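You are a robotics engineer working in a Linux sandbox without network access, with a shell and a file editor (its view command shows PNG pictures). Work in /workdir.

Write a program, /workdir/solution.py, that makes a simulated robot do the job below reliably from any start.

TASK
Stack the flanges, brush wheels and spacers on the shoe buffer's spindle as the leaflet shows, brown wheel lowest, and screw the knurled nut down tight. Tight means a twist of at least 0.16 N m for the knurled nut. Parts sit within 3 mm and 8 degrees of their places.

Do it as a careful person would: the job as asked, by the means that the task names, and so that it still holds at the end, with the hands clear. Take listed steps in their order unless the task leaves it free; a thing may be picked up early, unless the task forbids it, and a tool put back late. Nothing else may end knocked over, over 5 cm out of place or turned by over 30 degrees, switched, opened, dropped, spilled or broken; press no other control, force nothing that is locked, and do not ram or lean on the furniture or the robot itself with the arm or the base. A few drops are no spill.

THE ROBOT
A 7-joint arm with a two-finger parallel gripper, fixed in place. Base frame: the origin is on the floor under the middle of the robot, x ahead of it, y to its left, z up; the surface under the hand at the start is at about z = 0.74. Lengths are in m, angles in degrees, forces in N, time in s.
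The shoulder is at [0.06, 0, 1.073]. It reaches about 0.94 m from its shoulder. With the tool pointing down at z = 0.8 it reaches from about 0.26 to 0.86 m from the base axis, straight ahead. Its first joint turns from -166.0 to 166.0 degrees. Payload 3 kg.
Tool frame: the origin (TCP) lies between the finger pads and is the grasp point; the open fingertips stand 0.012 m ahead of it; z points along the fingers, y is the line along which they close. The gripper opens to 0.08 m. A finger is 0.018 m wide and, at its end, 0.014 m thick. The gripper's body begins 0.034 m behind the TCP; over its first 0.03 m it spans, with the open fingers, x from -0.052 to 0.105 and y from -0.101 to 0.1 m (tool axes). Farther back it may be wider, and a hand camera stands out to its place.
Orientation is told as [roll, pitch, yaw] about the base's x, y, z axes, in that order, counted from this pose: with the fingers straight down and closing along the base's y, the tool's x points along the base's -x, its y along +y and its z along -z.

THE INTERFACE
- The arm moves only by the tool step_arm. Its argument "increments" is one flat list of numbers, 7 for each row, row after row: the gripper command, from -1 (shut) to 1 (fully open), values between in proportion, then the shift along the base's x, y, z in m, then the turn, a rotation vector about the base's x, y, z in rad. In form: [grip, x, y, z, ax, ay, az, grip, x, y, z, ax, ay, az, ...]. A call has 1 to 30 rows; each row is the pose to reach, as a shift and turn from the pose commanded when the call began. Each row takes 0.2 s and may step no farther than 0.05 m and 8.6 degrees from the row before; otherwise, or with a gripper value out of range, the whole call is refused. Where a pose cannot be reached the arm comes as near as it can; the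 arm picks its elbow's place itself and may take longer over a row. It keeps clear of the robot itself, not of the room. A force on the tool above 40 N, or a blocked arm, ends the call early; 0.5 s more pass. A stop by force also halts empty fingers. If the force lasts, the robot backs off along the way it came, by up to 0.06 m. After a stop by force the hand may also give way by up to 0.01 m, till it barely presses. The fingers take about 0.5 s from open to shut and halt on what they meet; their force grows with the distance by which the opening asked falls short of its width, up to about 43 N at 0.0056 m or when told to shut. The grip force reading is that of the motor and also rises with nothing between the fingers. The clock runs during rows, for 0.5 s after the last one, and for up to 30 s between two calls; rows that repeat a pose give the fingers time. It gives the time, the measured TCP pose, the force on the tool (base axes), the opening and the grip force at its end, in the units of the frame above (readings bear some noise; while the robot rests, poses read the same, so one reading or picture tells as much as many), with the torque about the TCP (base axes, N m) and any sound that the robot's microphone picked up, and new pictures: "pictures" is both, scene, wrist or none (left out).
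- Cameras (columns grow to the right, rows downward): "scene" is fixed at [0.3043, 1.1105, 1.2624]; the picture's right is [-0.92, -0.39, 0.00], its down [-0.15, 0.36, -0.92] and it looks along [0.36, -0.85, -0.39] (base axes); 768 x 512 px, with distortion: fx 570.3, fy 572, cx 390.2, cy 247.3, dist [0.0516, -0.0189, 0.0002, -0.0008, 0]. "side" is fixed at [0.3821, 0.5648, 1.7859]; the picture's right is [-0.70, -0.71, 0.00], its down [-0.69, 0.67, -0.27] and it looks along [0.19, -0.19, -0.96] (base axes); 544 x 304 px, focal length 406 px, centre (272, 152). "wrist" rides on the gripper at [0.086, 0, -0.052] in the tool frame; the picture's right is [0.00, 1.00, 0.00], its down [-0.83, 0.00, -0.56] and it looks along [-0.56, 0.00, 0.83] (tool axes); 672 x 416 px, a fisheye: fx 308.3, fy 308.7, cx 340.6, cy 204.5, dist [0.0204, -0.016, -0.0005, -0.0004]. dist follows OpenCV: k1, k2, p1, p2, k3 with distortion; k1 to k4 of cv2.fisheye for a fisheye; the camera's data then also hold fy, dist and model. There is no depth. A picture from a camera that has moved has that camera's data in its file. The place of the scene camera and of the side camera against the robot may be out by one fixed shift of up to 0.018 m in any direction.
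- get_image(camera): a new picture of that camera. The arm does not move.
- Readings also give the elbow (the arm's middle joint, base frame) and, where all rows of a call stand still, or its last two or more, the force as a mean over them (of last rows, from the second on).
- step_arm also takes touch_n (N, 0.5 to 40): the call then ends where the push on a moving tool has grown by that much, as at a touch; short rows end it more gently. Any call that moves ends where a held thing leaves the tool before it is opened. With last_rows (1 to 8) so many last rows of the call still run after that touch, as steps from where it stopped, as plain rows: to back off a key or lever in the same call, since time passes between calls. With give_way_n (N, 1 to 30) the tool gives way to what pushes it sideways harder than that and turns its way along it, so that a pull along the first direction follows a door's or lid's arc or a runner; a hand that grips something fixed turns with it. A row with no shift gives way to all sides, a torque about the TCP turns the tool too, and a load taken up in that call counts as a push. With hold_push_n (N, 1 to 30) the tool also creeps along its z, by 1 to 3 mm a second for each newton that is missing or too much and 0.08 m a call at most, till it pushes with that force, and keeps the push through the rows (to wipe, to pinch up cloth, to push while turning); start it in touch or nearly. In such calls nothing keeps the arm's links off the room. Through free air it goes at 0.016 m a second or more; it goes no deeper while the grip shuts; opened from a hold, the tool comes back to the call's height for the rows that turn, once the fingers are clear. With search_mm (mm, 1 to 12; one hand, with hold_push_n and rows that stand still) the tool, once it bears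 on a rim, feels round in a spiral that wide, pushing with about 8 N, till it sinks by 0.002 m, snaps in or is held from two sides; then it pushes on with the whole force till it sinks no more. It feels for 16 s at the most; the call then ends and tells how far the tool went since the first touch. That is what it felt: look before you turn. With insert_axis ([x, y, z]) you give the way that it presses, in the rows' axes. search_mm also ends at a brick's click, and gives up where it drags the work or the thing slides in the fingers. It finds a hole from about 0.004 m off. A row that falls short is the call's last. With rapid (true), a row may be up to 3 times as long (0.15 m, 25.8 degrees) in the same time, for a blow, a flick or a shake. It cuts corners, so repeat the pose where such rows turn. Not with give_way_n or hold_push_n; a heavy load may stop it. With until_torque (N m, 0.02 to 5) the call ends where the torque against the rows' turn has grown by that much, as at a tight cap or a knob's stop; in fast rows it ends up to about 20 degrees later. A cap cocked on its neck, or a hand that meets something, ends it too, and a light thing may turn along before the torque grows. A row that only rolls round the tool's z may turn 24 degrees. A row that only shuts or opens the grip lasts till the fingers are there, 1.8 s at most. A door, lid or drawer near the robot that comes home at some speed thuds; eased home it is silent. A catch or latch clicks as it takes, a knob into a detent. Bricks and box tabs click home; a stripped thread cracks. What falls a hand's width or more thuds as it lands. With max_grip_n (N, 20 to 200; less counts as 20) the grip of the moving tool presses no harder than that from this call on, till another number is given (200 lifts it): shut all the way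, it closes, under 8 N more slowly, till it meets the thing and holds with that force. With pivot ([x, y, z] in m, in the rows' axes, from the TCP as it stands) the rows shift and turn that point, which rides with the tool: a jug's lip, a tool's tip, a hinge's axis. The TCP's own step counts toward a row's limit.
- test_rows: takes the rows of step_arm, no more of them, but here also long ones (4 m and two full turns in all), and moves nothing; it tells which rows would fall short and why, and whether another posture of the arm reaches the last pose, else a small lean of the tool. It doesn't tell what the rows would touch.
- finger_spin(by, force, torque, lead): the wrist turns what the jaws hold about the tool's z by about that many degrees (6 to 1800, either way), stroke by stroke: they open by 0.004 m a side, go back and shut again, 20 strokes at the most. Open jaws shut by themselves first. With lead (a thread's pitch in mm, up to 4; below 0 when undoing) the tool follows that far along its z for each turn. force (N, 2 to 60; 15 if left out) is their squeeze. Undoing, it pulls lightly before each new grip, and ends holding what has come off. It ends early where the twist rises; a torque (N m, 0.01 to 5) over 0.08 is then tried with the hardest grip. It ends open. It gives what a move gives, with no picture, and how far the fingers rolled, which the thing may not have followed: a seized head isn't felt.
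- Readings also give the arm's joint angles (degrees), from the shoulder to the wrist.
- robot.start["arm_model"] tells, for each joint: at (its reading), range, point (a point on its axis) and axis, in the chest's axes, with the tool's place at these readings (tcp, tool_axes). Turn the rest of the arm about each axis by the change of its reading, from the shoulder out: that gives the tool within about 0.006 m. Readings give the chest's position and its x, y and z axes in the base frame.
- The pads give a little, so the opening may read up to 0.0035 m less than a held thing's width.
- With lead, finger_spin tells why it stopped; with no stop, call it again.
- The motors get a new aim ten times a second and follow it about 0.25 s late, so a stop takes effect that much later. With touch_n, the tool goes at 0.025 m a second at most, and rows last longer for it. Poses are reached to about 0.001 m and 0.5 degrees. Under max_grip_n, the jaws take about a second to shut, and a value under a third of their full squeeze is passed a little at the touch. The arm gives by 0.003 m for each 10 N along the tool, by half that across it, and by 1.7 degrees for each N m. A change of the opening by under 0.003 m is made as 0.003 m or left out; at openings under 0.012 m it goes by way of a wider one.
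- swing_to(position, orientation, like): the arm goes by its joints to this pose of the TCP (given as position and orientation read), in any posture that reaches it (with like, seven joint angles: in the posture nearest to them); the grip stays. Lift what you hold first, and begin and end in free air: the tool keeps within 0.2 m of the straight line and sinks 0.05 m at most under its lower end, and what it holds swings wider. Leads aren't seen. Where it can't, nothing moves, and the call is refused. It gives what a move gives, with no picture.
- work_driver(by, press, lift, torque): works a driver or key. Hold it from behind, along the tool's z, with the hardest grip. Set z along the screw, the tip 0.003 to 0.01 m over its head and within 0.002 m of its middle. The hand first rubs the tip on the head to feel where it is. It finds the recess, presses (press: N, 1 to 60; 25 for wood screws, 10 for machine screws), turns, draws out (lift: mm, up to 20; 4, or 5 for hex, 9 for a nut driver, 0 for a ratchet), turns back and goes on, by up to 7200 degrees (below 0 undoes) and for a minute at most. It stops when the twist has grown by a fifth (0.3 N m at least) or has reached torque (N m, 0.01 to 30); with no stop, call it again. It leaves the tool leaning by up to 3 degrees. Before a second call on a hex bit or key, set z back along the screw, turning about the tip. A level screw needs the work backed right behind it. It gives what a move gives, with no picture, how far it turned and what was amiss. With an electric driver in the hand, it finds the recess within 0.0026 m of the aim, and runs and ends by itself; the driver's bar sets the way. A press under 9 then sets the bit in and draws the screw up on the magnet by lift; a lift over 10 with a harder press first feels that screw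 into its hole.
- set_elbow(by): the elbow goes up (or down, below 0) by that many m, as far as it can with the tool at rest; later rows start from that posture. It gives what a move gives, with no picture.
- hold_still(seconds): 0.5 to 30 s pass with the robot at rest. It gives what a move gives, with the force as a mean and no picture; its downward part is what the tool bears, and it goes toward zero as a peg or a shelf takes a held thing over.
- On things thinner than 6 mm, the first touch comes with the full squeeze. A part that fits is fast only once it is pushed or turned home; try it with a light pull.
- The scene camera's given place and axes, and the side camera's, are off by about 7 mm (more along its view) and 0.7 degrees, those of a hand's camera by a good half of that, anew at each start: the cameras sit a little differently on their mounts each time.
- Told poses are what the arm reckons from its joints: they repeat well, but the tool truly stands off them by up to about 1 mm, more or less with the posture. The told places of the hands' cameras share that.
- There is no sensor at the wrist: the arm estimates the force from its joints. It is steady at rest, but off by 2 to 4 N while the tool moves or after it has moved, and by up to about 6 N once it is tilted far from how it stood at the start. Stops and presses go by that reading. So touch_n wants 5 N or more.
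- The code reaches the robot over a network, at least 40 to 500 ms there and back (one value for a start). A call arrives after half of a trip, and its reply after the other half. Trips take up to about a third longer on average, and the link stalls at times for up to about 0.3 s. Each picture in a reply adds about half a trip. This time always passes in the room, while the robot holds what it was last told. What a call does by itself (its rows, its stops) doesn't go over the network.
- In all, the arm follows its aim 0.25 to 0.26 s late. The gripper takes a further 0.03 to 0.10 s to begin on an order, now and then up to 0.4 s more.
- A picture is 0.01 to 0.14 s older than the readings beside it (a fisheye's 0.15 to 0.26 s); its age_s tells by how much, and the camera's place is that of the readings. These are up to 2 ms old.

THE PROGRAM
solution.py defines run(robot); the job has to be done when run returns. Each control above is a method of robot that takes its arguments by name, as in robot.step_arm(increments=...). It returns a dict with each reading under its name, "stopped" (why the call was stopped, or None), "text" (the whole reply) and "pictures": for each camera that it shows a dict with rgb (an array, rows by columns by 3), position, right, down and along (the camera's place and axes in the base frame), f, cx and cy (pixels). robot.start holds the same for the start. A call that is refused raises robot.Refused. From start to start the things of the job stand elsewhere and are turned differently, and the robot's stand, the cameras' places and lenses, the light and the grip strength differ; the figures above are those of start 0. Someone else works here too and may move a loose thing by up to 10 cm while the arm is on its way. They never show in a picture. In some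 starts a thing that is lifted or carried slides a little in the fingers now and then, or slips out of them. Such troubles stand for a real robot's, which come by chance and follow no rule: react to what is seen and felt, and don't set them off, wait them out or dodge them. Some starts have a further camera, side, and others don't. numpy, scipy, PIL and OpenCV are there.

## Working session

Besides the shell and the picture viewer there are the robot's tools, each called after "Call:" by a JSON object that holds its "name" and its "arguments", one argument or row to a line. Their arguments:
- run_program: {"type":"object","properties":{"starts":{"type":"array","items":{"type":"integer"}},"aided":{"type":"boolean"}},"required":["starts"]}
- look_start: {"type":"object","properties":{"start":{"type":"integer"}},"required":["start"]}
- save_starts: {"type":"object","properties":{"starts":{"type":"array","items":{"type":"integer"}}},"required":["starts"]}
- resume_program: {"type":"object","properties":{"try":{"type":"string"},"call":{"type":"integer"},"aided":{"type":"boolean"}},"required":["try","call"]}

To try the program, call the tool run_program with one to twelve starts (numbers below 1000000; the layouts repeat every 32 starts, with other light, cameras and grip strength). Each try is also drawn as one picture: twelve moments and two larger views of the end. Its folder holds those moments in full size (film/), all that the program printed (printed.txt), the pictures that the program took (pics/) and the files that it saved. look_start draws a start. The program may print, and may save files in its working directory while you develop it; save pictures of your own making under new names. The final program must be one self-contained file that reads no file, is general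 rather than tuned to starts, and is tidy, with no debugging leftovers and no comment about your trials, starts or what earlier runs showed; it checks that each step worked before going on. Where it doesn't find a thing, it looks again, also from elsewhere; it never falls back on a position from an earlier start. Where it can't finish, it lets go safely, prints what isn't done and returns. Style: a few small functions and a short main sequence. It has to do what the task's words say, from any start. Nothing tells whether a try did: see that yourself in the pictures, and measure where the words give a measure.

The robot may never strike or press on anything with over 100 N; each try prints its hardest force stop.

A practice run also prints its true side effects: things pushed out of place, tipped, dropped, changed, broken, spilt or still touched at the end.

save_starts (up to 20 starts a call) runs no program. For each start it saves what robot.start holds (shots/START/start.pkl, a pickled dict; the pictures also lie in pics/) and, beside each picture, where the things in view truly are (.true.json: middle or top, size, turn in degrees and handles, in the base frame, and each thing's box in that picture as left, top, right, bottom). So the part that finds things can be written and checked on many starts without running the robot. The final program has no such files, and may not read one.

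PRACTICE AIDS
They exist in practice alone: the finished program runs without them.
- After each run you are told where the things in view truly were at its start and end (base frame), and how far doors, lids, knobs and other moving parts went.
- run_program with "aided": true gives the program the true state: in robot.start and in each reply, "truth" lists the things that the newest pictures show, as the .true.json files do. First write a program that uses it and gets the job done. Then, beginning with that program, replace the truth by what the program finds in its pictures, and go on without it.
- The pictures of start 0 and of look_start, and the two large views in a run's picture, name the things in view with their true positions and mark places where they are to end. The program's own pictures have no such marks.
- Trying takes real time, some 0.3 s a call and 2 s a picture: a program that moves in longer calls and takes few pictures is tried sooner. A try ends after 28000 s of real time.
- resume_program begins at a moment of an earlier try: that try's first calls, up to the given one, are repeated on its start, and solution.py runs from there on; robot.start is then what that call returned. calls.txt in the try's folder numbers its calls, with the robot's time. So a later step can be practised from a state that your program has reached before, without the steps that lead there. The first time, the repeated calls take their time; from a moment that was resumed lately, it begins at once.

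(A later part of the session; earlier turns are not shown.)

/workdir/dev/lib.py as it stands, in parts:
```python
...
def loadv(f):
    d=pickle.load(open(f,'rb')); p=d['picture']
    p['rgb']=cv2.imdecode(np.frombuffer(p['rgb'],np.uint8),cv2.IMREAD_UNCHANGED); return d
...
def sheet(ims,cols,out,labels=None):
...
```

```bash
cd /workdir && cat src/f_job.py; cat dev/dbg.py dev/x_res.py dev/x_drop.py dev/t21.py
```

```text
# ---------------------------------------------------------------- looking

def away_from(arm, plate):
    """The heading of the plate's short side that points away from the robot."""
    return arm.links.bearing(plate) + wrap(plate[2] - arm.links.bearing(plate), 180)


def front_view(arm, plate, side):
    away = away_from(arm, plate)
    arm.travel(arm.links.within_reach(at(plate, TABLE + 0.33) + about_z(away) @ [-0.15, side, 0]), away)
    return arm.picture()


def look_round(arm, plate, shift=0.0, close=False):
    """Pictures from three places in front of the spindle and four ways round over it, and from close by."""
    pictures, near = [front_view(arm, plate, side + shift / 400) for side in (0.2, 0.0, -0.2)], []
    for turn in SIDES:
        if arm.travel(at(plate, TABLE + TRAVEL), arm.links.bearing(plate) + turn + shift):
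            pictures.append(arm.picture())
            if close and arm.to_height(TIP - 0.01, touch_n=10):
                near.append(arm.picture())
    return pictures, near


def survey(arm):
    """Find the spindle, calibrate the hand camera on its plate, and find the leaflet and the parts."""
    guesses = [find_plate(Shot(picture)) for picture in arm.robot.start["pictures"].values()]
    guesses += [at(about_z(bearing)[:, 0] * 0.66, bearing) for bearing in (0, 45, -45, 90, -90)]
    for guess in guesses:
        plate = None if guess is None else find_plate(Shot(front_view(arm, guess, 0.0)))
        if plate is None:
            continue
        pictures, near = look_round(arm, plate, close=True)
        fit = calibrate(pictures + near, plate)
        if fit:
            bench = Bench(*fit)
            _LOG['bench'] = bench  #DBG
            shots = [Shot(picture, bench.mount) for picture in pictures]
            bench.leaflet = find_leaflet(shots[1], bench.plate, away_from(arm, bench.plate))
            LOG('leaflet', bench.leaflet)  #DBG
            bench.loose = [part for _, part in find_standing(shots, bench)]
            bench.table_spots = [part.foot for part in bench.loose]
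            return bench
    raise Trouble("the spindle was not found")


def examine(arm, bench, kind, spot):
    """Look at a spot from four sides, from as low as there is room; note the part if it lies there."""
    shots = []
    for turn in range(-110, 191, 60):
        place, grasp = arm.links.within_reach(at(spot, TABLE + TRAVEL)), Grasp(arm.links.bearing(spot) + turn)
        heights = [h for h in (0.1, 0.15, 0.22) if clearance(arm.links, bench, at(place, TABLE + h), grasp, 0.08) > ROOMY]
        if heights and arm.travel(place, grasp.yaw):
            arm.to_height(heights[0], touch_n=10)
            shots.append(Shot(arm.picture(), bench.mount))
    if len(shots) > 1:
        score, part = fit_pose(shots, bench, kind, grid(at(spot, TABLE + 0.012), 0.014, 0.0015).reshape(-1, 3))
        if score > 1.2 * PLAIN:
            bench.loose.append(part)


def look_again(arm, bench):
    """See where the parts are now; a lost one may have fallen over, or found its seat by itself."""
    pictures, _ = look_round(arm, bench.plate, shift=(0, -25, 20)[bench.looks % 3])
    shots, before = [Shot(picture, bench.mount) for picture in pictures], bench.loose
    bench.loose, doubtful = [], []
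    for score, part in find_standing(shots, bench):
        stayed = any(old.stands and old.kind == part.kind and np.linalg.norm(old.foot - part.foot) < 0.005 for old in before)
        (bench.loose if stayed or score > 0.7 else doubtful).append(part)
    for part in doubtful:
        examine(arm, bench, part.kind, part.foot)
    if bench.missing(bench.todo[0]) and arm.travel(at(bench.plate, TABLE + TRAVEL), arm.links.bearing(bench.plate) + 30):
        settle(arm, bench)
    for kind in dict.fromkeys(bench.todo):
        if bench.missing(kind):
            examine(arm, bench, kind, fit_pose(shots, bench, kind, busy_spots(shots, bench, kind))[1].middle)
    SAY('  now', [(p.kind.name[:6], p.middle.round(3).tolist(), np.degrees(np.arccos(p.axis[2])).round()) for p in bench.loose if not p.stands], [(t['name'][:6], t['centre'], t['tilt']) for t in _LOG['truth'] if t['name'] != 'leaflet' and t['tilt'] not in (0, 1)], 'missing', [k.name[:6] for k in set(bench.todo) if bench.missing(k)])  #DBG


def see_face(arm, bench, kind, foot):
    """Look closely at a part expected to stand there: the part and its bore's heading."""
    shot = Shot(arm.picture(), bench.mount)
    top, score = fit_face(shot, kind, foot + UP * kind.height, 0.008)
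    LOG('   face', top.round(4), (top - foot).round(4), round(score, 2), has_colours([shot], kind, top), TRUE(kind, top))  #DBG
    need(score > PLAIN, f"the {kind.name} is not where it was")
    return Part(kind, top - UP * kind.height), bore_heading(shot, top)


def see_height(arm, bench, kind, foot, lowest, highest, least):
    """How far over its expected place a part is, within a range; None if it is not seen there."""
    shot = Shot(arm.picture(), bench.mount)
    shifts = np.arange(lowest, highest, 0.001)
    scores = [fit_face(shot, kind, foot + UP * (kind.height + shift), 0.0005)[1] for shift in shifts]
    LOG('   height', kind.name, foot.round(4), 'dz %.0f score %.2f' % (1000 * shifts[np.argmax(scores)], max(scores)), TRUE(kind, foot))  #DBG
    return shifts[np.argmax(scores)] if max(scores) > least else None


def over_seat(arm, bench):
    """How far over its seat the next part sits on the spindle; None if it is not seen there."""
    arm.to_height(TIP + 0.035)
    if abs(arm.tilt) > LOW_VIEW:
        arm.go(at(bench.plate, arm.place[2]), arm.yaw, 0)
    return see_height(arm, bench, bench.todo[0], at(bench.plate, TABLE + bench.seat), -0.012, 0.018, 1.5 * PLAIN)


# ---------------------------------------------------------------- handling

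def pick(arm, bench, part, grasp):
    kind, corner, watch = part.kind, 0.0, part.stands and grasp.tilt < LOW_VIEW
    LOG('** pick', kind.name, part.foot.round(3), np.round(grasp), round(grasp_gap(arm.links, bench, part, grasp), 3))  #DBG
    arm.jaws(opening_for(kind))
    need(arm.travel(at(grasp_place(part, grasp), TABLE + TRAVEL), *grasp), f"the arm did not get over the {kind.name}")
    for lift in (0.07, 0.055, 0.0):
        place = grasp_place(part, grasp) + UP * lift
        arm.go(place, grasp.yaw, grasp.tilt, touch_n=10)
        need(np.linalg.norm(arm.place - place) < 0.004, "the hand met something")
        if lift == 0.07 and part.stands:
            part, corner = see_face(arm, bench, kind, part.foot)
    if watch:
        need(np.linalg.norm(see_face(arm, bench, kind, part.foot)[0].foot - part.foot) < 0.004, f"the {kind.name} has moved")
    arm.jaws(0.0)
    need(abs(arm.width - 2 * kind.radius) < 0.004, f"the {kind.name} is not in the fingers")
    if watch:
        part, corner = see_face(arm, bench, kind, part.foot)
    LOG('   held', ((part.foot - arm.place) @ arm.axes * 1000).round(1))  #DBG
    arm.hold = Hold(part, grasp, (part.foot - arm.place) @ arm.axes * [1, 0, 1], corner - arm.yaw)


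def drag_out(arm, bench, part):
    """Draw a part that cannot be gripped into the open, under one fingertip."""
    plan = plan_drag(arm.links, bench, part)
    need(plan, f"there is no room to get at the {part.kind.name}")
    place, grasp, way = plan
    LOG('** drag', part.kind.name, part.middle.round(3), np.round(grasp), way.round(3))  #DBG
    arm.jaws(0.08)
    need(arm.travel(at(place, TABLE + TRAVEL), *grasp), f"the arm did not get over the {part.kind.name}")
    need(arm.go(place + UP * 0.01, grasp.yaw, grasp.tilt, touch_n=10), "the hand met something")
    arm.go(at(place, max(place[2] - 0.018, TABLE + 0.018)), grasp.yaw, grasp.tilt, stride=0.0015, touch_n=6)
    need(arm.reply["stopped"], f"the {part.kind.name} is not under the finger")
    arm.go(arm.place + way, grasp.yaw, grasp.tilt, stride=0.002, hold_push_n=8)
    arm.rise()


def set_aside(arm, bench):
    """Stand the held part where it is easy to take."""
    part, grasp = plan_rest(arm.links, bench, arm.hold)
    LOG('** aside', part.kind.name, part.foot.round(3), np.round(grasp))  #DBG
    place = grasp_place(part, grasp)
    need(arm.travel(at(place, TABLE + TRAVEL), *grasp), f"the {part.kind.name} could not be put down")
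    if arm.go(place + UP * 0.03, grasp.yaw, grasp.tilt, touch_n=10):
        arm.go(place - UP * 0.01, grasp.yaw, grasp.tilt, stride=0.002, touch_n=7)
    arm.jaws(opening_for(part.kind))
    arm.rise()


def lower_onto(arm, bench, height, **options):
    """Carry the held part over the spindle and feel it down till its foot is at a height; False if it is askew."""
    hold, yaw, tilt = arm.hold, plan_yaw(arm.links, bench, arm.hold), arm.hold.grasp.tilt
    if yaw is None:
        return False

    def place(h):
        return at(bench.plate, TABLE + h) - tool_axes(yaw, tilt) @ arm.hold.offset

    if not (arm.travel(at(place(0), TABLE + TRAVEL), yaw, tilt) and arm.go(place(TIP + 0.022), yaw, tilt)):
        return False
    slide = see_height(arm, bench, hold.part.kind, arm.foot(), -0.014, 0.003, PLAIN)
    if slide is None:
        SAY('ASKEW', hold.part.kind.name, 'pic', _LOG['n'] - 1)  #DBG
        return False
    if slide < -0.0025: SAY('SLID', hold.part.kind.name, 'pic', _LOG['n'] - 1, round(slide, 3), tilt)  #DBG
    arm.hold = hold._replace(offset=hold.offset + UP * slide @ arm.axes)
    arm.go(place(TIP + 0.006), yaw, tilt, touch_n=10)
    arm.go(at(place(0), max(place(height)[2], TABLE + TIP - PALM + 0.005)), yaw, tilt, **options)
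    if arm.reply['stopped'] and hold.part.kind != NUT: SAY('TOUCH', hold.part.kind.name, 'call', _LOG['calls'], (arm.foot() - at(bench.plate, TABLE)).round(4))  #DBG
    return True


def thread_on(arm, bench):
    """Take the held part as far down the spindle as the palm allows; whether it is on the shaft."""
    return (arm.hold.grasp.tilt < LOW_VIEW and lower_onto(arm, bench, bench.seat + 0.001, stride=0.003, touch_n=10)
            and arm.foot()[2] < TABLE + HEX_TOP + 0.006)


def start_nut(arm, bench):
    """Feel the held nut onto the stud; whether it sits on the thread."""
    if arm.hold.grasp.tilt or not lower_onto(arm, bench, TIP - 0.012, stride=0.001, touch_n=6):
        return False
    if arm.foot()[2] > TABLE + TIP - 0.005:
        arm.rows([[0] * 6] * 10, hold_push_n=8, search_mm=4)
    LOG('   nut foot', arm.foot().round(4))  #DBG
    return arm.foot()[2] < TABLE + TIP - 0.004


def feel_twist(arm, limit):
    """Grip the nut and turn it by degrees; the twist that it stood, read at rest."""
    arm.jaws(0.0)
    need(abs(arm.width - 2 * NUT.radius) < 0.004, "the nut is not in the fingers")
    slack, twist = arm.reply["ft_torque"][2], 0.0
    for _ in range(12):
        arm.rows([[0, 0, 0, 0, 0, -np.radians(1.0)]] * 3)
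        twist = arm.reply["ft_torque"][2] - slack
        if twist > limit:
            break
    arm.jaws(opening_for(NUT))
    return twist


def tighten(arm, bench):
    """Spin the nut down till it stands twice the twist asked for."""
    for _ in range(6):
        arm.jaws(opening_for(NUT))
        arm.go(at(bench.plate, TABLE + bench.seat + NUT.tips + FINGERTIP + 0.002), arm.yaw, 0, touch_n=10)
        if not arm.note(arm.robot.finger_spin(by=1800, lead=PITCH, torque=2 * TIGHT)):
            twist = feel_twist(arm, 2 * TIGHT)
            if twist > 2 * TIGHT:
                print(f"The nut stands a twist of {twist:.2f} N m")
                return
    raise Trouble("the nut does not get tight")


def settle(arm, bench):
    """If the next part is on the spindle, see it home and tick it off."""
    gap = over_seat(arm, bench)
    if gap is not None and bench.todo[0] == NUT:
        tighten(arm, bench)
        gap = over_seat(arm, bench)
    if gap is None or abs(gap) > 0.0045:
        return False
    bench.seat += bench.todo.pop(0).height
    return True


# ---------------------------------------------------------------- the job

def next_part(arm, bench):
    """One that has fallen over or that the growing stack would shut in, else the leaflet's next."""
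    parts = sorted(bench.loose, key=lambda part: np.linalg.norm(part.foot[:2] - bench.plate[:2]))
    for part in parts if bench.looks < PATIENCE / 2 else []:
        if not part.stands or plan_grasp(arm.links, bench.when_full([]), part)[1] < 0.8 * ROOMY:
            return part
    parts = [part for part in parts if part.kind == bench.todo[0]]
    need(parts, f"the {bench.todo[0].name} is not to be seen")
    return parts[0]


def work_once(arm, bench):
    """Take a part to its seat, or to where it is easier to grip; whether all is as last seen."""
    part = next_part(arm, bench)
    grasp, _ = plan_grasp(arm.links, bench, part)
    bench.loose = [other for other in bench.loose if other is not part]
    if grasp is None:
        drag_out(arm, bench, part)
        return False
    pick(arm, bench, part, grasp)
    put_on = start_nut if part.kind == NUT else thread_on
    if not (part.kind == bench.todo[0] and part.stands and put_on(arm, bench)):
        return False
    arm.jaws(0.08)
    need(settle(arm, bench), f"the {part.kind.name} is not on its seat")
    return True


def let_go(arm, bench):
    """Put down what the hand holds and take it clear."""
    if arm.hold:
        set_aside(arm, bench)
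    arm.jaws(0.08 if arm.place[2] > TABLE + 0.1 else max(arm.opening, min(0.08, arm.width + 0.014)))
    arm.rise()
    arm.jaws(0.08)


def assemble(arm, bench):
    sure = True
    while bench.todo and bench.looks < PATIENCE:
        try:
            if sure:
                sure = work_once(arm, bench)
            else:
                bench.looks += 1
                let_go(arm, bench)
                look_again(arm, bench)
                sure = True
        except Trouble as trouble:
            print("Looking again:", trouble)
            LOG('**', trouble, 'call', _LOG['calls'], 'pic', _LOG['n'], 'at', arm.place.round(3))  #DBG
            sure = False


def run(robot):
    arm = Arm(robot)
    bench = survey(arm)
    assemble(arm, bench)
    let_go(arm, bench)
    print("Not fitted:", [k.name for k in bench.todo])

import pickle, sys, time
_LOG = dict(n=0, truth={}, arm=None)
_F = open('log.txt', 'w')
def LOG(*a):
    print(*a, file=_F, flush=True)
def SAY(*a):
    LOG('**', *a); print(*a)
def _names(depth):
    f = sys._getframe(depth); names = []
    while f and f.f_code.co_name != 'run':
        if f.f_code.co_name not in ('note', 'rows', '<module>', '__init__'): names.append(f.f_code.co_name)
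        f = f.f_back
    return names
def DBG(a):
    r = a.reply; _LOG['arm'] = a
    if r.get('truth'): _LOG['truth'] = r['truth']
    extra = [l for l in r['text'].split('\n') if l.split(':')[0] not in ('clock','position','orientation','ft_force','ft_torque','gripper_width','grasp_force','joint angles','elbow','chest position','chest axes','mean force',"joints allow a turn about the tool's z of")]
    LOG('  #%d %.0f %s p=%s y=%.1f t=%.1f F=%s Tz=%s w=%.4f g=%.0f q=%s %s' % (_LOG.get('calls', 0), r['clock'], '<'.join(_names(2)[:3]), r['position'], a.yaw, a.tilt, r['ft_force'], r['ft_torque'][2], a.width, r['grasp_force'], [round(v) for v in r['joint angles']], ' | '.join(extra)[:400]))
    _LOG['calls'] = _LOG.get('calls', 0) + 1
def DBGPIC(a, r):
    p = r['pictures']['wrist']
    if r.get('truth'): _LOG['truth'] = r['truth']
    d = dict(p); d['rgb'] = cv2.imencode('.png', np.ascontiguousarray(p['rgb']))[1].tobytes()
    n = _LOG['n']; _LOG['n'] += 1; b = _LOG.get('bench')
    pickle.dump(dict(picture=d, reply={k: v for k, v in a.reply.items() if k != 'pictures'}, truth=r.get('truth'), where=_names(2), tag=_LOG.get('tag'),
        bench=None if b is None else dict(plate=b.plate, mount=b.mount, leaflet=b.leaflet, seat=b.seat, loose=[(k.name, f, a) for k, f, a in b.loose], todo=[k.name for k in b.todo])), open('v%03d.pkl' % n, 'wb'))
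    LOG('  #%d PIC' % _LOG.get('calls', 0), n, _names(2)[:3])
    _LOG['calls'] = _LOG.get('calls', 0) + 1
def TRUE(kind, p):
    c = [t for t in _LOG['truth'] if t['name'] == kind.name]
    if not c: return None
    t = min(c, key=lambda t: np.linalg.norm(np.array(t['centre'])[:2] - p[:2]))
    return 'true c=%s z=%s yaw=%s tilt=%s' % (t['centre'], t['foot_top_z'], t['yaw'], t['tilt'])
def LOGPARTS(found, cand):
    for v, (k, f, _) in found:
        LOG('   part', k.name, f.round(4), '%.2f' % v, TRUE(k, f))
    LOG('   rest', ['%s %.2f' % (k.name[:6], v) for v, k, f in sorted(cand, key=lambda c: -c[0]) if not any(f is p.foot for _, p in found)][:4])

_survey = survey
def survey(arm):
    arm.jaws(0.08)
    bench = _survey(arm)
    bench.todo, bench.seat = [NUT], COLLAR + sum(k.height for k in STACK)
    bench.loose = []
    bench.table_spots = [at(p, TABLE) for p in ([0.73, 0.162], [0.688, 0.028], [0.502, 0.111], [0.585, 0.503], [0.44, 0.524], [0.593, 0.096], [0.494, 0.398])]
    global PATIENCE; PATIENCE = 6
    return bench
def _survey(arm):
    b = pickle.load(open('/workdir/runs/014_start6/v070.pkl', 'rb'))['bench'] if 0 else BENCH
    bench = Bench(np.array(b['mount']), np.array(b['plate'])); bench.leaflet = (np.array(b['leaflet'][0]), *b['leaflet'][1:]); _LOG['bench'] = bench
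    return bench
BENCH = {'mount': [-0.0004116806683847793, -0.0009443773795585435, -0.0037916785502134505, -0.004548547261925151, 0.007588870959293204, 0.009306506964884645], 'plate': [0.5893765696445802, 0.27115588889763614, 180.12016206309792], 'leaflet': ([0.8485183737523853, 0.31275711242490556, 0.74], 3.120162063097915, 0.23373142851348866)}

_dice = None; _left = [3]
_lower = lower_onto
def lower_onto(arm, bench, height, **options):
    kind = arm.hold.part.kind
    if _left[0] and _dice.random() < (0.9 if kind == NUT else 0.3):
        _left[0] -= 1
        mode = _dice.choice(['tilt', 'plate']) if kind != NUT else _dice.choice(['tilt', 'tilt', 'tilt', 'plate'])
        if mode == 'tilt':
            part, grasp = plan_rest(arm.links, bench, arm.hold)
            tilt = _dice.uniform(45, 80) * _dice.choice([-1, 1])
            place = at(part.foot, TABLE + TRAVEL)
            for turn in (180, 100, 30, 140, 0, -30):
                if arm.travel(place, arm.links.bearing(place) + turn, tilt): break
            arm.to_height(_dice.uniform(0.14, 0.2))
        else:
            place = at(bench.plate, TABLE + TRAVEL) + about_z(_dice.uniform(0, 360))[:, 0] * (kind.radius + _dice.uniform(0.03, 0.045))
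            arm.travel(place, arm.links.bearing(place) + 30, arm.hold.grasp.tilt)
        arm.jaws(0.08)
        arm.rows([[0] * 6] * 8)
        raise Trouble('TESTDROP %s %s' % (kind.name, mode))
    return _lower(arm, bench, height, **options)
_run = run
def run(robot):
    global _dice
    _dice = np.random.default_rng(int(np.asarray(robot.start['pictures']['wrist']['rgb'], float).sum()) % 100000)
    _run(robot)
import sys,time; sys.path.insert(0,'/workdir/dev')
from lib import *
exec(src('a_head.py','b_cam.py','c_parts.py','d_plan.py'))
LOG=print; TRUE=lambda *a:''; LOGPARTS=lambda *a:0
K={k.name:k for k in STACK+(NUT,)}
for run,n,kind in (('010_start7',75,NUT),('010_start7',83,NUT),('010_start8',65,SPACER),('010_start8',72,SPACER)):
    vs=[loadv('/workdir/runs/%s/v%03d.pkl'%(run,i)) for i in range(n,n+7)]
    b=vs[-1]['bench']; bench=Bench(b['mount'],b['plate']); bench.leaflet=b['leaflet']; bench.seat=b['seat']
    shots=[Shot(v['picture'],bench.mount) for v in vs]
    tr={tuple(t['centre']):t for v in vs for t in v['truth']}.values()
    bench.loose=[Part(K[t['name']],at(t['centre'],TABLE)) for t in tr if t['name'] in K and t['tilt']==0 and t['centre'][2]<0.76]
    for t in tr:
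        if t['name']==kind.name and t['tilt']: print(t['centre'],t['tilt'],t['yaw'])
    t0=time.time()
    s,part=fit_pose(shots,bench,kind,busy_spots(shots,bench,kind))
    print(time.time()-t0); t0=time.time()
    links=Links(pickle.load(open('/workdir/shots/%s/start.pkl'%run[-1],'rb')))
    bench.table_spots=[at(t['centre'],TABLE) for t in truth(int(run[-1]))]
    g,gap=plan_grasp(links,bench,part); print(np.round(g,3) if g else g,gap,time.time()-t0, g and righting(part,g))
    if g: print(plan_rest(links,bench,Hold(part,g,0,0)))
```

```bash
cd /workdir && cat dev/lib.py dev/t20.py dev/lg.sh; ls runs | tr '\n' ' '; grep -E '^   fit|^\*\* |PIC' runs/016_start6/log.txt | cut -c1-200 | head -70
```

```text
import pickle, glob, sys, os, json
os.environ['OMP_NUM_THREADS']='1'
import numpy as np, cv2
def loadv(f):
    d=pickle.load(open(f,'rb')); p=d['picture']
    p['rgb']=cv2.imdecode(np.frombuffer(p['rgb'],np.uint8),cv2.IMREAD_UNCHANGED); return d
def loadrun(r): return [loadv(f) for f in sorted(glob.glob(r+'/v*.pkl'))]
def src(*names):
    return '\n'.join(open('/workdir/src/'+n).read() for n in names)
def sheet(ims,cols,out,labels=None):
    ims=[np.ascontiguousarray(np.nan_to_num(i).clip(0,255).astype(np.uint8)) for i in ims]
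    ims=[cv2.cvtColor(i,cv2.COLOR_GRAY2RGB) if i.ndim==2 else i for i in ims]
    h=max(i.shape[0] for i in ims); w=max(i.shape[1] for i in ims)
    ims=[cv2.copyMakeBorder(i,0,h-i.shape[0]+2,0,w-i.shape[1]+2,0) for i in ims]
    if labels:
        for i,l in zip(ims,labels): cv2.putText(i,str(l),(3,12),0,0.4,(255,255,0),1)
    while len(ims)%cols: ims.append(ims[0]*0)
    cv2.imwrite(out,np.vstack([np.hstack(ims[r:r+cols]) for r in range(0,len(ims),cols)])[:,:,::-1])
def truth(s):
    out=[]
    for f in glob.glob(f'/workdir/shots/{s%32}/pics/000_*.true.json'):
        for t in json.load(open(f))['things']:
            if t['name']!='leaflet' and not any(u['centre']==t['centre'] for u in out): out.append(t)
    return out
import sys; sys.path.insert(0,'/workdir/dev')
from lib import *
def crop(r,n):
    im=loadv('/workdir/runs/%s/v%03d.pkl'%(r,n))['picture']['rgb'][90:290,236:436]
    return cv2.resize(im,None,fx=1.7,fy=1.7,interpolation=cv2.INTER_CUBIC)
a=[crop('014_start6',n) for n in (68,69,70,71)]
b=[crop('014_start12',n) for n in (22,23,24,25)]
sheet(a+b,4,'/workdir/o.png')
#!/bin/bash
# lg.sh run from to
awk -v a=$2 -v b=$3 '/^  #[0-9]+ /{n=substr($1,2)+0} n>=a&&n<=b' /workdir/runs/$1/log.txt | sed 's/<thread_on//; s/<fit_next//; s/the force on the tool changed by as much as was asked.*/TOUCH/; s/; the commanded pose.*//' | cut -c1-${4:-210}
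002_start1 004_start0 005_start0 006_start0 006_start1 006_start10 006_start11 006_start2 006_start3 006_start4 006_start5 006_start6 006_start7 006_start8 006_start9 007_start29 008_start29 009_start0 009_start1 009_start11 009_start2 009_start21 009_start3 009_start4 009_start5 009_start6 009_start7 009_start8 009_start9 010_start1 010_start11 010_start15 010_start21 010_start5 010_start7 010_start8 010_start9 011_start5 012_start5 013_start5 014_start0 014_start10 014_start12 014_start2 014_start3 014_start4 014_start5 014_start6 015_start2 015_start4 016_start6 ** the knurled nut is not to be seen call 2 pic 0 at [0.534 0.443 1.02 ]
  #5 PIC 0 ['picture', 'front_view', 'look_round']
  #7 PIC 1 ['picture', 'front_view', 'look_round']
  #9 PIC 2 ['picture', 'front_view', 'look_round']
  #11 PIC 3 ['picture', 'look_round', 'look_again']
  #13 PIC 4 ['picture', 'look_round', 'look_again']
  #15 PIC 5 ['picture', 'look_round', 'look_again']
  #17 PIC 6 ['picture', 'look_round', 'look_again']
  #20 PIC 7 ['picture', 'see_height', 'over_seat']
   fit knurled nut 7 0.29 [0.2302 0.2272 0.7647] [40. 12.] true c=[0.592, 0.307, 0.765] z=[0.742, 0.789] yaw=-1.0 tilt=90
  #24 PIC 8 ['picture', 'examine', 'look_again']
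  #28 PIC 9 ['picture', 'examine', 'look_again']
  #32 PIC 10 ['picture', 'examine', 'look_again']
  #36 PIC 11 ['picture', 'examine', 'look_again']
  #40 PIC 12 ['picture', 'examine', 'look_again']
  #44 PIC 13 ['picture', 'examine', 'look_again']
   fit knurled nut 6 0.13 [0.2123 0.2195 0.7509] [ 10. -38.] true c=[0.592, 0.307, 0.765] z=[0.742, 0.789] yaw=-1.0 tilt=90
**   now [] [('knurle', [0.592, 0.307, 0.765], 90)] missing ['knurle']
** the knurled nut is not to be seen call 45 pic 14 at [0.3   0.321 0.84 ]
  #49 PIC 14 ['picture', 'front_view', 'look_round']
  #51 PIC 15 ['picture', 'front_view', 'look_round']
  #53 PIC 16 ['picture', 'front_view', 'look_round']
  #55 PIC 17 ['picture', 'look_round', 'look_again']
  #57 PIC 18 ['picture', 'look_round', 'look_again']
  #59 PIC 19 ['picture', 'look_round', 'look_again']
  #61 PIC 20 ['picture', 'look_round', 'look_again']
  #64 PIC 21 ['picture', 'see_height', 'over_seat']
   fit knurled nut 7 0.48 [0.8738 0.2373 0.7738] [137. -13.] true c=[0.592, 0.307, 0.765] z=[0.742, 0.789] yaw=-1.0 tilt=90
  #68 PIC 22 ['picture', 'examine', 'look_again']
  #72 PIC 23 ['picture', 'examine', 'look_again']
  #76 PIC 24 ['picture', 'examine', 'look_again']
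  #80 PIC 25 ['picture', 'examine', 'look_again']
  #84 PIC 26 ['picture', 'examine', 'look_again']
  #88 PIC 27 ['picture', 'examine', 'look_again']
   fit knurled nut 6 0.55 [0.8687 0.2417 0.779 ] [  26. -163.] true c=[0.592, 0.307, 0.765] z=[0.742, 0.789] yaw=-1.0 tilt=90
**   now [('knurle', [0.869, 0.242, 0.779], np.float64(26.0))] [('knurle', [0.592, 0.307, 0.765], 90)] missing []
** drag knurled nut [0.869 0.242 0.779] [167. -36.   0.] [-0.055  0.006  0.   ]
  #99 PIC 28 ['picture', 'front_view', 'look_round']
  #101 PIC 29 ['picture', 'front_view', 'look_round']
  #103 PIC 30 ['picture', 'front_view', 'look_round']
  #105 PIC 31 ['picture', 'look_round', 'look_again']
  #107 PIC 32 ['picture', 'look_round', 'look_again']
  #109 PIC 33 ['picture', 'look_round', 'look_again']
  #111 PIC 34 ['picture', 'look_round', 'look_again']
  #114 PIC 35 ['picture', 'see_height', 'over_seat']
   fit knurled nut 7 0.55 [0.8778 0.238  0.7711] [140. -17.] true c=[0.592, 0.307, 0.765] z=[0.742, 0.789] yaw=-1.0 tilt=90
  #118 PIC 36 ['picture', 'examine', 'look_again']
  #122 PIC 37 ['picture', 'examine', 'look_again']
  #126 PIC 38 ['picture', 'examine', 'look_again']
  #130 PIC 39 ['picture', 'examine', 'look_again']
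  #134 PIC 40 ['picture', 'examine', 'look_again']
  #138 PIC 41 ['picture', 'examine', 'look_again']
   fit knurled nut 6 0.54 [0.8689 0.2412 0.7785] [  26. -177.] true c=[0.592, 0.307, 0.765] z=[0.742, 0.789] yaw=-1.0 tilt=90
**   now [('knurle', [0.869, 0.241, 0.778], np.float64(26.0))] [('knurle', [0.592, 0.307, 0.765], 90)] missing []
** drag knurled nut [0.869 0.241 0.778] [177. -36.   0.] [-0.055  0.006  0.   ]
  #149 PIC 42 ['picture', 'front_view', 'look_round']
  #151 PIC 43 ['picture', 'front_view', 'look_round']
  #153 PIC 44 ['picture', 'front_view', 'look_round']
  #155 PIC 45 ['picture', 'look_round', 'look_again']
  #157 PIC 46 ['picture', 'look_round', 'look_again']
  #159 PIC 47 ['picture', 'look_round', 'look_again']
  #161 PIC 48 ['picture', 'look_round', 'look_again']
  #164 PIC 49 ['picture', 'see_height', 'over_seat']
   fit knurled nut 7 0.57 [0.8744 0.2374 0.7722] [144. -18.] true c=[0.592, 0.307, 0.765] z=[0.742, 0.789] yaw=-1.0 tilt=90
  #168 PIC 50 ['picture', 'examine', 'look_again']
  #172 PIC 51 ['picture', 'examine', 'look_again']
  #176 PIC 52 ['picture', 'examine', 'look_again']
  #180 PIC 53 ['picture', 'examine', 'look_again']
  #184 PIC 54 ['picture', 'examine', 'look_again']
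  #188 PIC 55 ['picture', 'examine', 'look_again']
```

```bash
cd /workdir && cat > dev/t23.py <<'E'
import sys; sys.path.insert(0,'/workdir/dev')
from lib import *
r=sys.argv[1]; ns=[int(a) for a in sys.argv[2:]]
sheet([loadv('/workdir/runs/%s/v%03d.pkl'%(r,n))['picture']['rgb'] for n in ns],3,'/workdir/o.png',ns)
E
python3 dev/t23.py 016_start6 0 1 2 3 4 5 6 23 25
```

```text
(no output)
```

View /workdir/o.png

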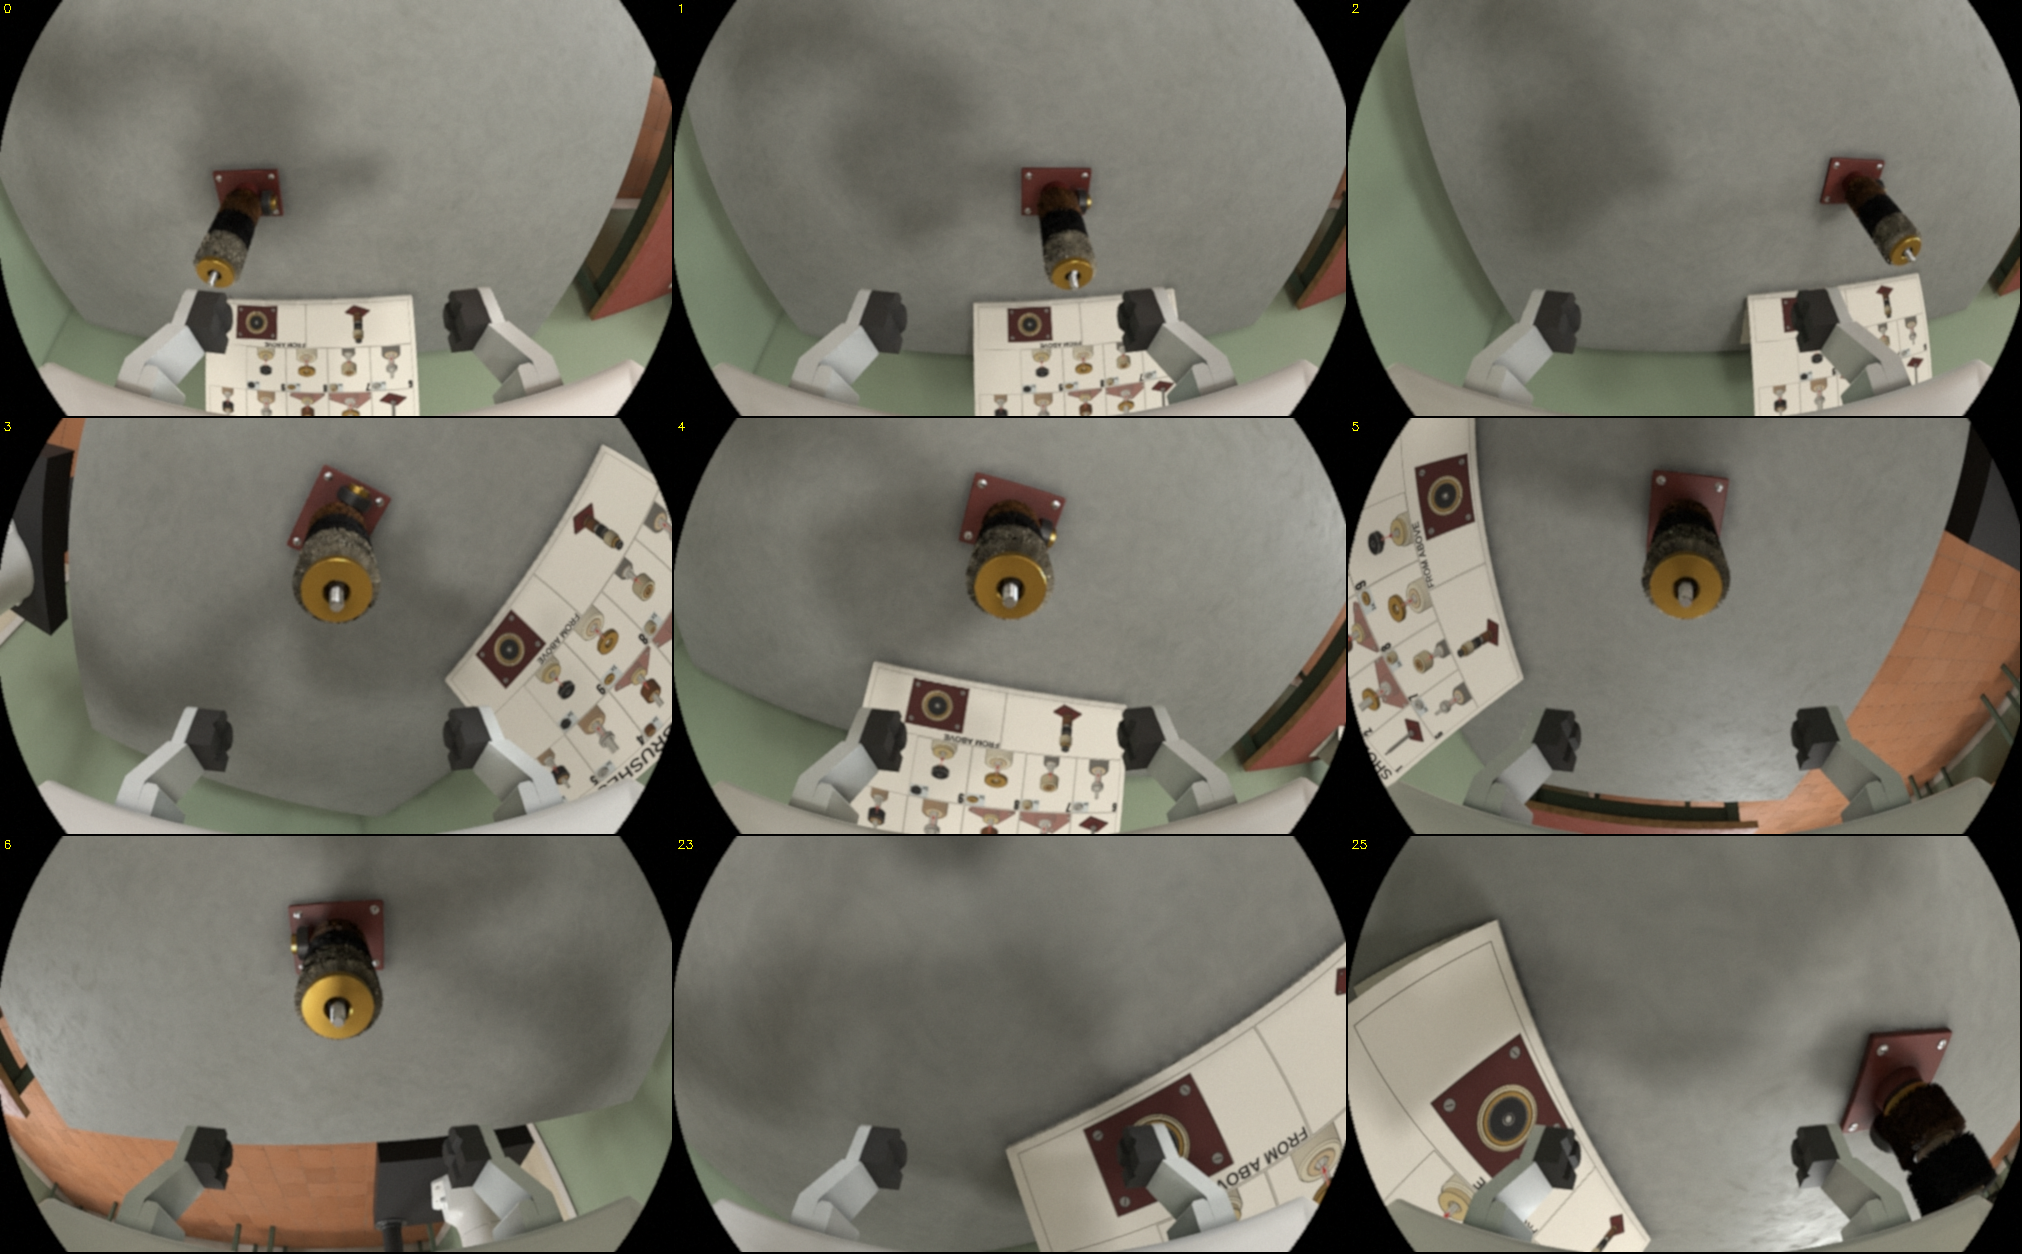

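```bash
cd /workdir && rm -rf src_v3 && cp -r src src_v3 && python3 - <<'E'
import glob,sys,pickle,re
sys.path.insert(0,'dev')
for r in sorted(glob.glob('runs/01[0456]_*')):
    L=open(r+'/log.txt').read().split('\n')
    last=[]
    for l in L:
        m=re.match(r'  #\d+ PIC (\d+) (.*)',l)
        if m: last.append((int(m.group(1)),m.group(2)))
        if l.startswith('   fit'):
            n=int(l.split()[3] if l.split()[1]!='spacer' and l.split()[3].isdigit() else [w for w in l.split() if w.isdigit()][0])
            print(r[5:],last[-1][0],'ex' if 'examine' in last[-1][1] else 'far',re.sub(r' z=\[.*?\]','',l[7:])[:130])
E
```

```text
014_start0 70 ex cream wool wheel 4 0.41 [0.6615 0.3789 0.7608] [ 6. 76.] true c=[0.663, 0.379, 0.758] yaw=-49.0 tilt=0
014_start10 89 ex knurled nut 4 0.36 [ 0.555  -0.0173  0.7514] [  3. -41.] true c=[0.555, -0.018, 0.749] yaw=135.0 tilt=0
014_start10 103 ex knurled nut 4 0.35 [ 0.303  -0.0057  0.7517] [   5. -143.] true c=[0.303, -0.006, 0.749] yaw=-72.0 tilt=0
014_start10 117 ex knurled nut 4 0.36 [ 0.5537 -0.0188  0.7522] [  1. -12.] true c=[0.554, -0.019, 0.749] yaw=-74.0 tilt=0
014_start12 25 ex brass flange 4 0.82 [0.6518 0.1809 0.7523] [ 21. 160.] true c=[0.652, 0.181, 0.752] yaw=133.0 tilt=23
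014_start12 25 ex spacer 7 0.26 [0.8364 0.3836 0.7557] [44. 65.] true c=[0.669, 0.382, 0.745] yaw=159.0 tilt=0
014_start12 29 ex spacer 4 0.26 [0.847  0.3777 0.7498] [55. 61.] true c=[0.669, 0.382, 0.745] yaw=159.0 tilt=0
014_start2 35 ex spacer 4 0.41 [0.6898 0.5663 0.7443] [  1. -12.] true c=[0.69, 0.566, 0.745] yaw=-65.0 tilt=0
014_start2 68 ex spacer 4 0.60 [0.5775 0.4133 0.744 ] [   2. -171.] true c=[0.577, 0.413, 0.745] yaw=140.0 tilt=0
014_start2 107 ex knurled nut 4 0.45 [0.4745 0.5539 0.7523] [   2. -156.] true c=[0.474, 0.554, 0.749] yaw=-174.0 tilt=0
014_start3 75 ex spacer 4 0.64 [0.7554 0.1963 0.7443] [   4. -106.] true c=[0.749, 0.086, 0.745] yaw=-2.0 tilt=0
014_start3 114 ex knurled nut 4 0.46 [0.4177 0.3648 0.7519] [  6. 118.] true c=[0.417, 0.364, 0.749] yaw=158.0 tilt=0
014_start3 126 ex knurled nut 4 0.46 [0.4302 0.4307 0.7521] [  2. 167.] true c=[0.43, 0.43, 0.749] yaw=161.0 tilt=0
014_start4 119 ex knurled nut 4 0.44 [0.5983 0.4829 0.752 ] [  6. 170.] true c=[0.598, 0.483, 0.749] yaw=70.0 tilt=0
014_start5 90 ex knurled nut 4 0.44 [0.4027 0.4504 0.7523] [  5. 162.] true c=[0.403, 0.45, 0.749] yaw=-145.0 tilt=0
014_start6 67 far knurled nut 7 0.37 [0.5901 0.3128 0.7678] [ 47. 127.] true c=[0.592, 0.307, 0.765] yaw=-1.0 tilt=90
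014_start6 71 ex knurled nut 4 0.23 [0.592  0.3066 0.7658] [130. -69.] true c=[0.592, 0.307, 0.765] yaw=-1.0 tilt=90
014_start6 79 far knurled nut 7 0.32 [0.5928 0.3127 0.767 ] [128. -33.] true c=[0.592, 0.307, 0.765] yaw=-1.0 tilt=90
014_start6 83 ex knurled nut 4 0.23 [0.5912 0.3095 0.7676] [74. 85.] true c=[0.592, 0.307, 0.765] yaw=-1.0 tilt=90
014_start6 91 far knurled nut 7 0.30 [0.2241 0.2287 0.7595] [39.  2.] true c=[0.592, 0.307, 0.765] yaw=-1.0 tilt=90
014_start6 95 ex knurled nut 4 0.20 [0.2094 0.2235 0.7552] [ 91. 106.] true c=[0.592, 0.307, 0.765] yaw=-1.0 tilt=90
014_start6 103 far knurled nut 7 0.35 [0.5974 0.2992 0.7541] [ 41. 140.] true c=[0.592, 0.307, 0.765] yaw=-1.0 tilt=90
014_start6 107 ex knurled nut 4 0.29 [0.5915 0.3049 0.7661] [ 86. -91.] true c=[0.592, 0.307, 0.765] yaw=-1.0 tilt=90
014_start6 115 far knurled nut 7 0.36 [0.5918 0.3121 0.7659] [ 42. 141.] true c=[0.592, 0.307, 0.765] yaw=-1.0 tilt=90
014_start6 119 ex knurled nut 4 0.23 [0.5916 0.3077 0.7666] [ 53. -99.] true c=[0.592, 0.307, 0.765] yaw=-1.0 tilt=90
014_start6 127 far knurled nut 7 0.30 [0.231  0.2274 0.7651] [38.  9.] true c=[0.592, 0.307, 0.765] yaw=-1.0 tilt=90
014_start6 131 ex knurled nut 4 0.17 [0.2131 0.2227 0.7571] [ 88. -76.] true c=[0.592, 0.307, 0.765] yaw=-1.0 tilt=90
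014_start6 139 far knurled nut 7 0.35 [0.5951 0.3092 0.7623] [127. -54.] true c=[0.592, 0.307, 0.765] yaw=-1.0 tilt=90
014_start6 143 ex knurled nut 4 0.24 [0.5917 0.308  0.7622] [ 52. -90.] true c=[0.592, 0.307, 0.765] yaw=-1.0 tilt=90
014_start6 151 far knurled nut 7 0.33 [0.5934 0.3102 0.7627] [131. -51.] true c=[0.592, 0.307, 0.765] yaw=-1.0 tilt=90
014_start6 155 ex knurled nut 4 0.24 [0.5923 0.3068 0.7656] [131. -69.] true c=[0.592, 0.307, 0.765] yaw=-1.0 tilt=90
014_start6 163 far knurled nut 7 0.30 [0.2292 0.2273 0.7653] [38. 12.] true c=[0.592, 0.307, 0.765] yaw=-1.0 tilt=90
014_start6 167 ex knurled nut 4 0.19 [0.2124 0.2229 0.757 ] [ 91. 106.] true c=[0.592, 0.307, 0.765] yaw=-1.0 tilt=90
014_start6 175 far knurled nut 7 0.34 [0.594  0.3108 0.7637] [132. -47.] true c=[0.592, 0.307, 0.765] yaw=-1.0 tilt=90
014_start6 179 ex knurled nut 4 0.24 [0.5921 0.3054 0.7622] [ 14. -60.] true c=[0.592, 0.307, 0.765] yaw=-1.0 tilt=90
014_start6 187 far knurled nut 7 0.33 [0.5925 0.313  0.7667] [128. -34.] true c=[0.592, 0.307, 0.765] yaw=-1.0 tilt=90
014_start6 191 ex knurled nut 4 0.23 [0.5917 0.3048 0.7626] [ 11. -64.] true c=[0.592, 0.307, 0.765] yaw=-1.0 tilt=90
014_start6 199 far knurled nut 7 0.30 [0.229  0.2271 0.7638] [39. 10.] true c=[0.592, 0.307, 0.765] yaw=-1.0 tilt=90
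014_start6 203 ex knurled nut 4 0.21 [0.2103 0.2223 0.7552] [ 91. 104.] true c=[0.592, 0.307, 0.765] yaw=-1.0 tilt=90
014_start6 211 far knurled nut 7 0.34 [0.5914 0.3121 0.7659] [ 46. 134.] true c=[0.592, 0.307, 0.765] yaw=-1.0 tilt=90
014_start6 215 ex knurled nut 4 0.25 [0.5921 0.3063 0.7656] [128. -70.] true c=[0.592, 0.307, 0.765] yaw=-1.0 tilt=90
014_start6 223 far knurled nut 7 0.32 [0.5943 0.3105 0.7639] [127. -46.] true c=[0.592, 0.307, 0.765] yaw=-1.0 tilt=90
014_start6 227 ex knurled nut 4 0.23 [0.5915 0.3078 0.764 ] [ 51. -89.] true c=[0.592, 0.307, 0.765] yaw=-1.0 tilt=90
014_start6 235 far knurled nut 7 0.30 [0.2293 0.2265 0.7629] [39. 11.] true c=[0.592, 0.307, 0.765] yaw=-1.0 tilt=90
014_start6 239 ex knurled nut 4 0.21 [0.2101 0.2221 0.7552] [ 92. 104.] true c=[0.592, 0.307, 0.765] yaw=-1.0 tilt=90
016_start6 7 far knurled nut 7 0.29 [0.2302 0.2272 0.7647] [40. 12.] true c=[0.592, 0.307, 0.765] yaw=-1.0 tilt=90
016_start6 13 ex knurled nut 6 0.13 [0.2123 0.2195 0.7509] [ 10. -38.] true c=[0.592, 0.307, 0.765] yaw=-1.0 tilt=90
016_start6 21 far knurled nut 7 0.48 [0.8738 0.2373 0.7738] [137. -13.] true c=[0.592, 0.307, 0.765] yaw=-1.0 tilt=90
016_start6 27 ex knurled nut 6 0.55 [0.8687 0.2417 0.779 ] [  26. -163.] true c=[0.592, 0.307, 0.765] yaw=-1.0 tilt=90
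016_start6 35 far knurled nut 7 0.55 [0.8778 0.238  0.7711] [140. -17.] true c=[0.592, 0.307, 0.765] yaw=-1.0 tilt=90
016_start6 41 ex knurled nut 6 0.54 [0.8689 0.2412 0.7785] [  26. -177.] true c=[0.592, 0.307, 0.765] yaw=-1.0 tilt=90
016_start6 49 far knurled nut 7 0.57 [0.8744 0.2374 0.7722] [144. -18.] true c=[0.592, 0.307, 0.765] yaw=-1.0 tilt=90
016_start6 55 ex knurled nut 6 0.35 [0.8731 0.2464 0.7721] [150.  30.] true c=[0.592, 0.307, 0.765] yaw=-1.0 tilt=90
016_start6 63 far knurled nut 7 0.33 [0.5992 0.3022 0.7514] [ 45. 131.] true c=[0.592, 0.307, 0.765] yaw=0.0 tilt=90
016_start6 69 ex knurled nut 6 0.26 [0.5918 0.3003 0.7552] [17. 94.] true c=[0.592, 0.307, 0.765] yaw=0.0 tilt=90
016_start6 77 far knurled nut 7 0.54 [0.8751 0.2391 0.7729] [145. -10.] true c=[0.592, 0.307, 0.765] yaw=0.0 tilt=90
016_start6 83 ex knurled nut 6 0.44 [0.8731 0.2451 0.7754] [  31. -166.] true c=[0.592, 0.307, 0.765] yaw=0.0 tilt=90
```

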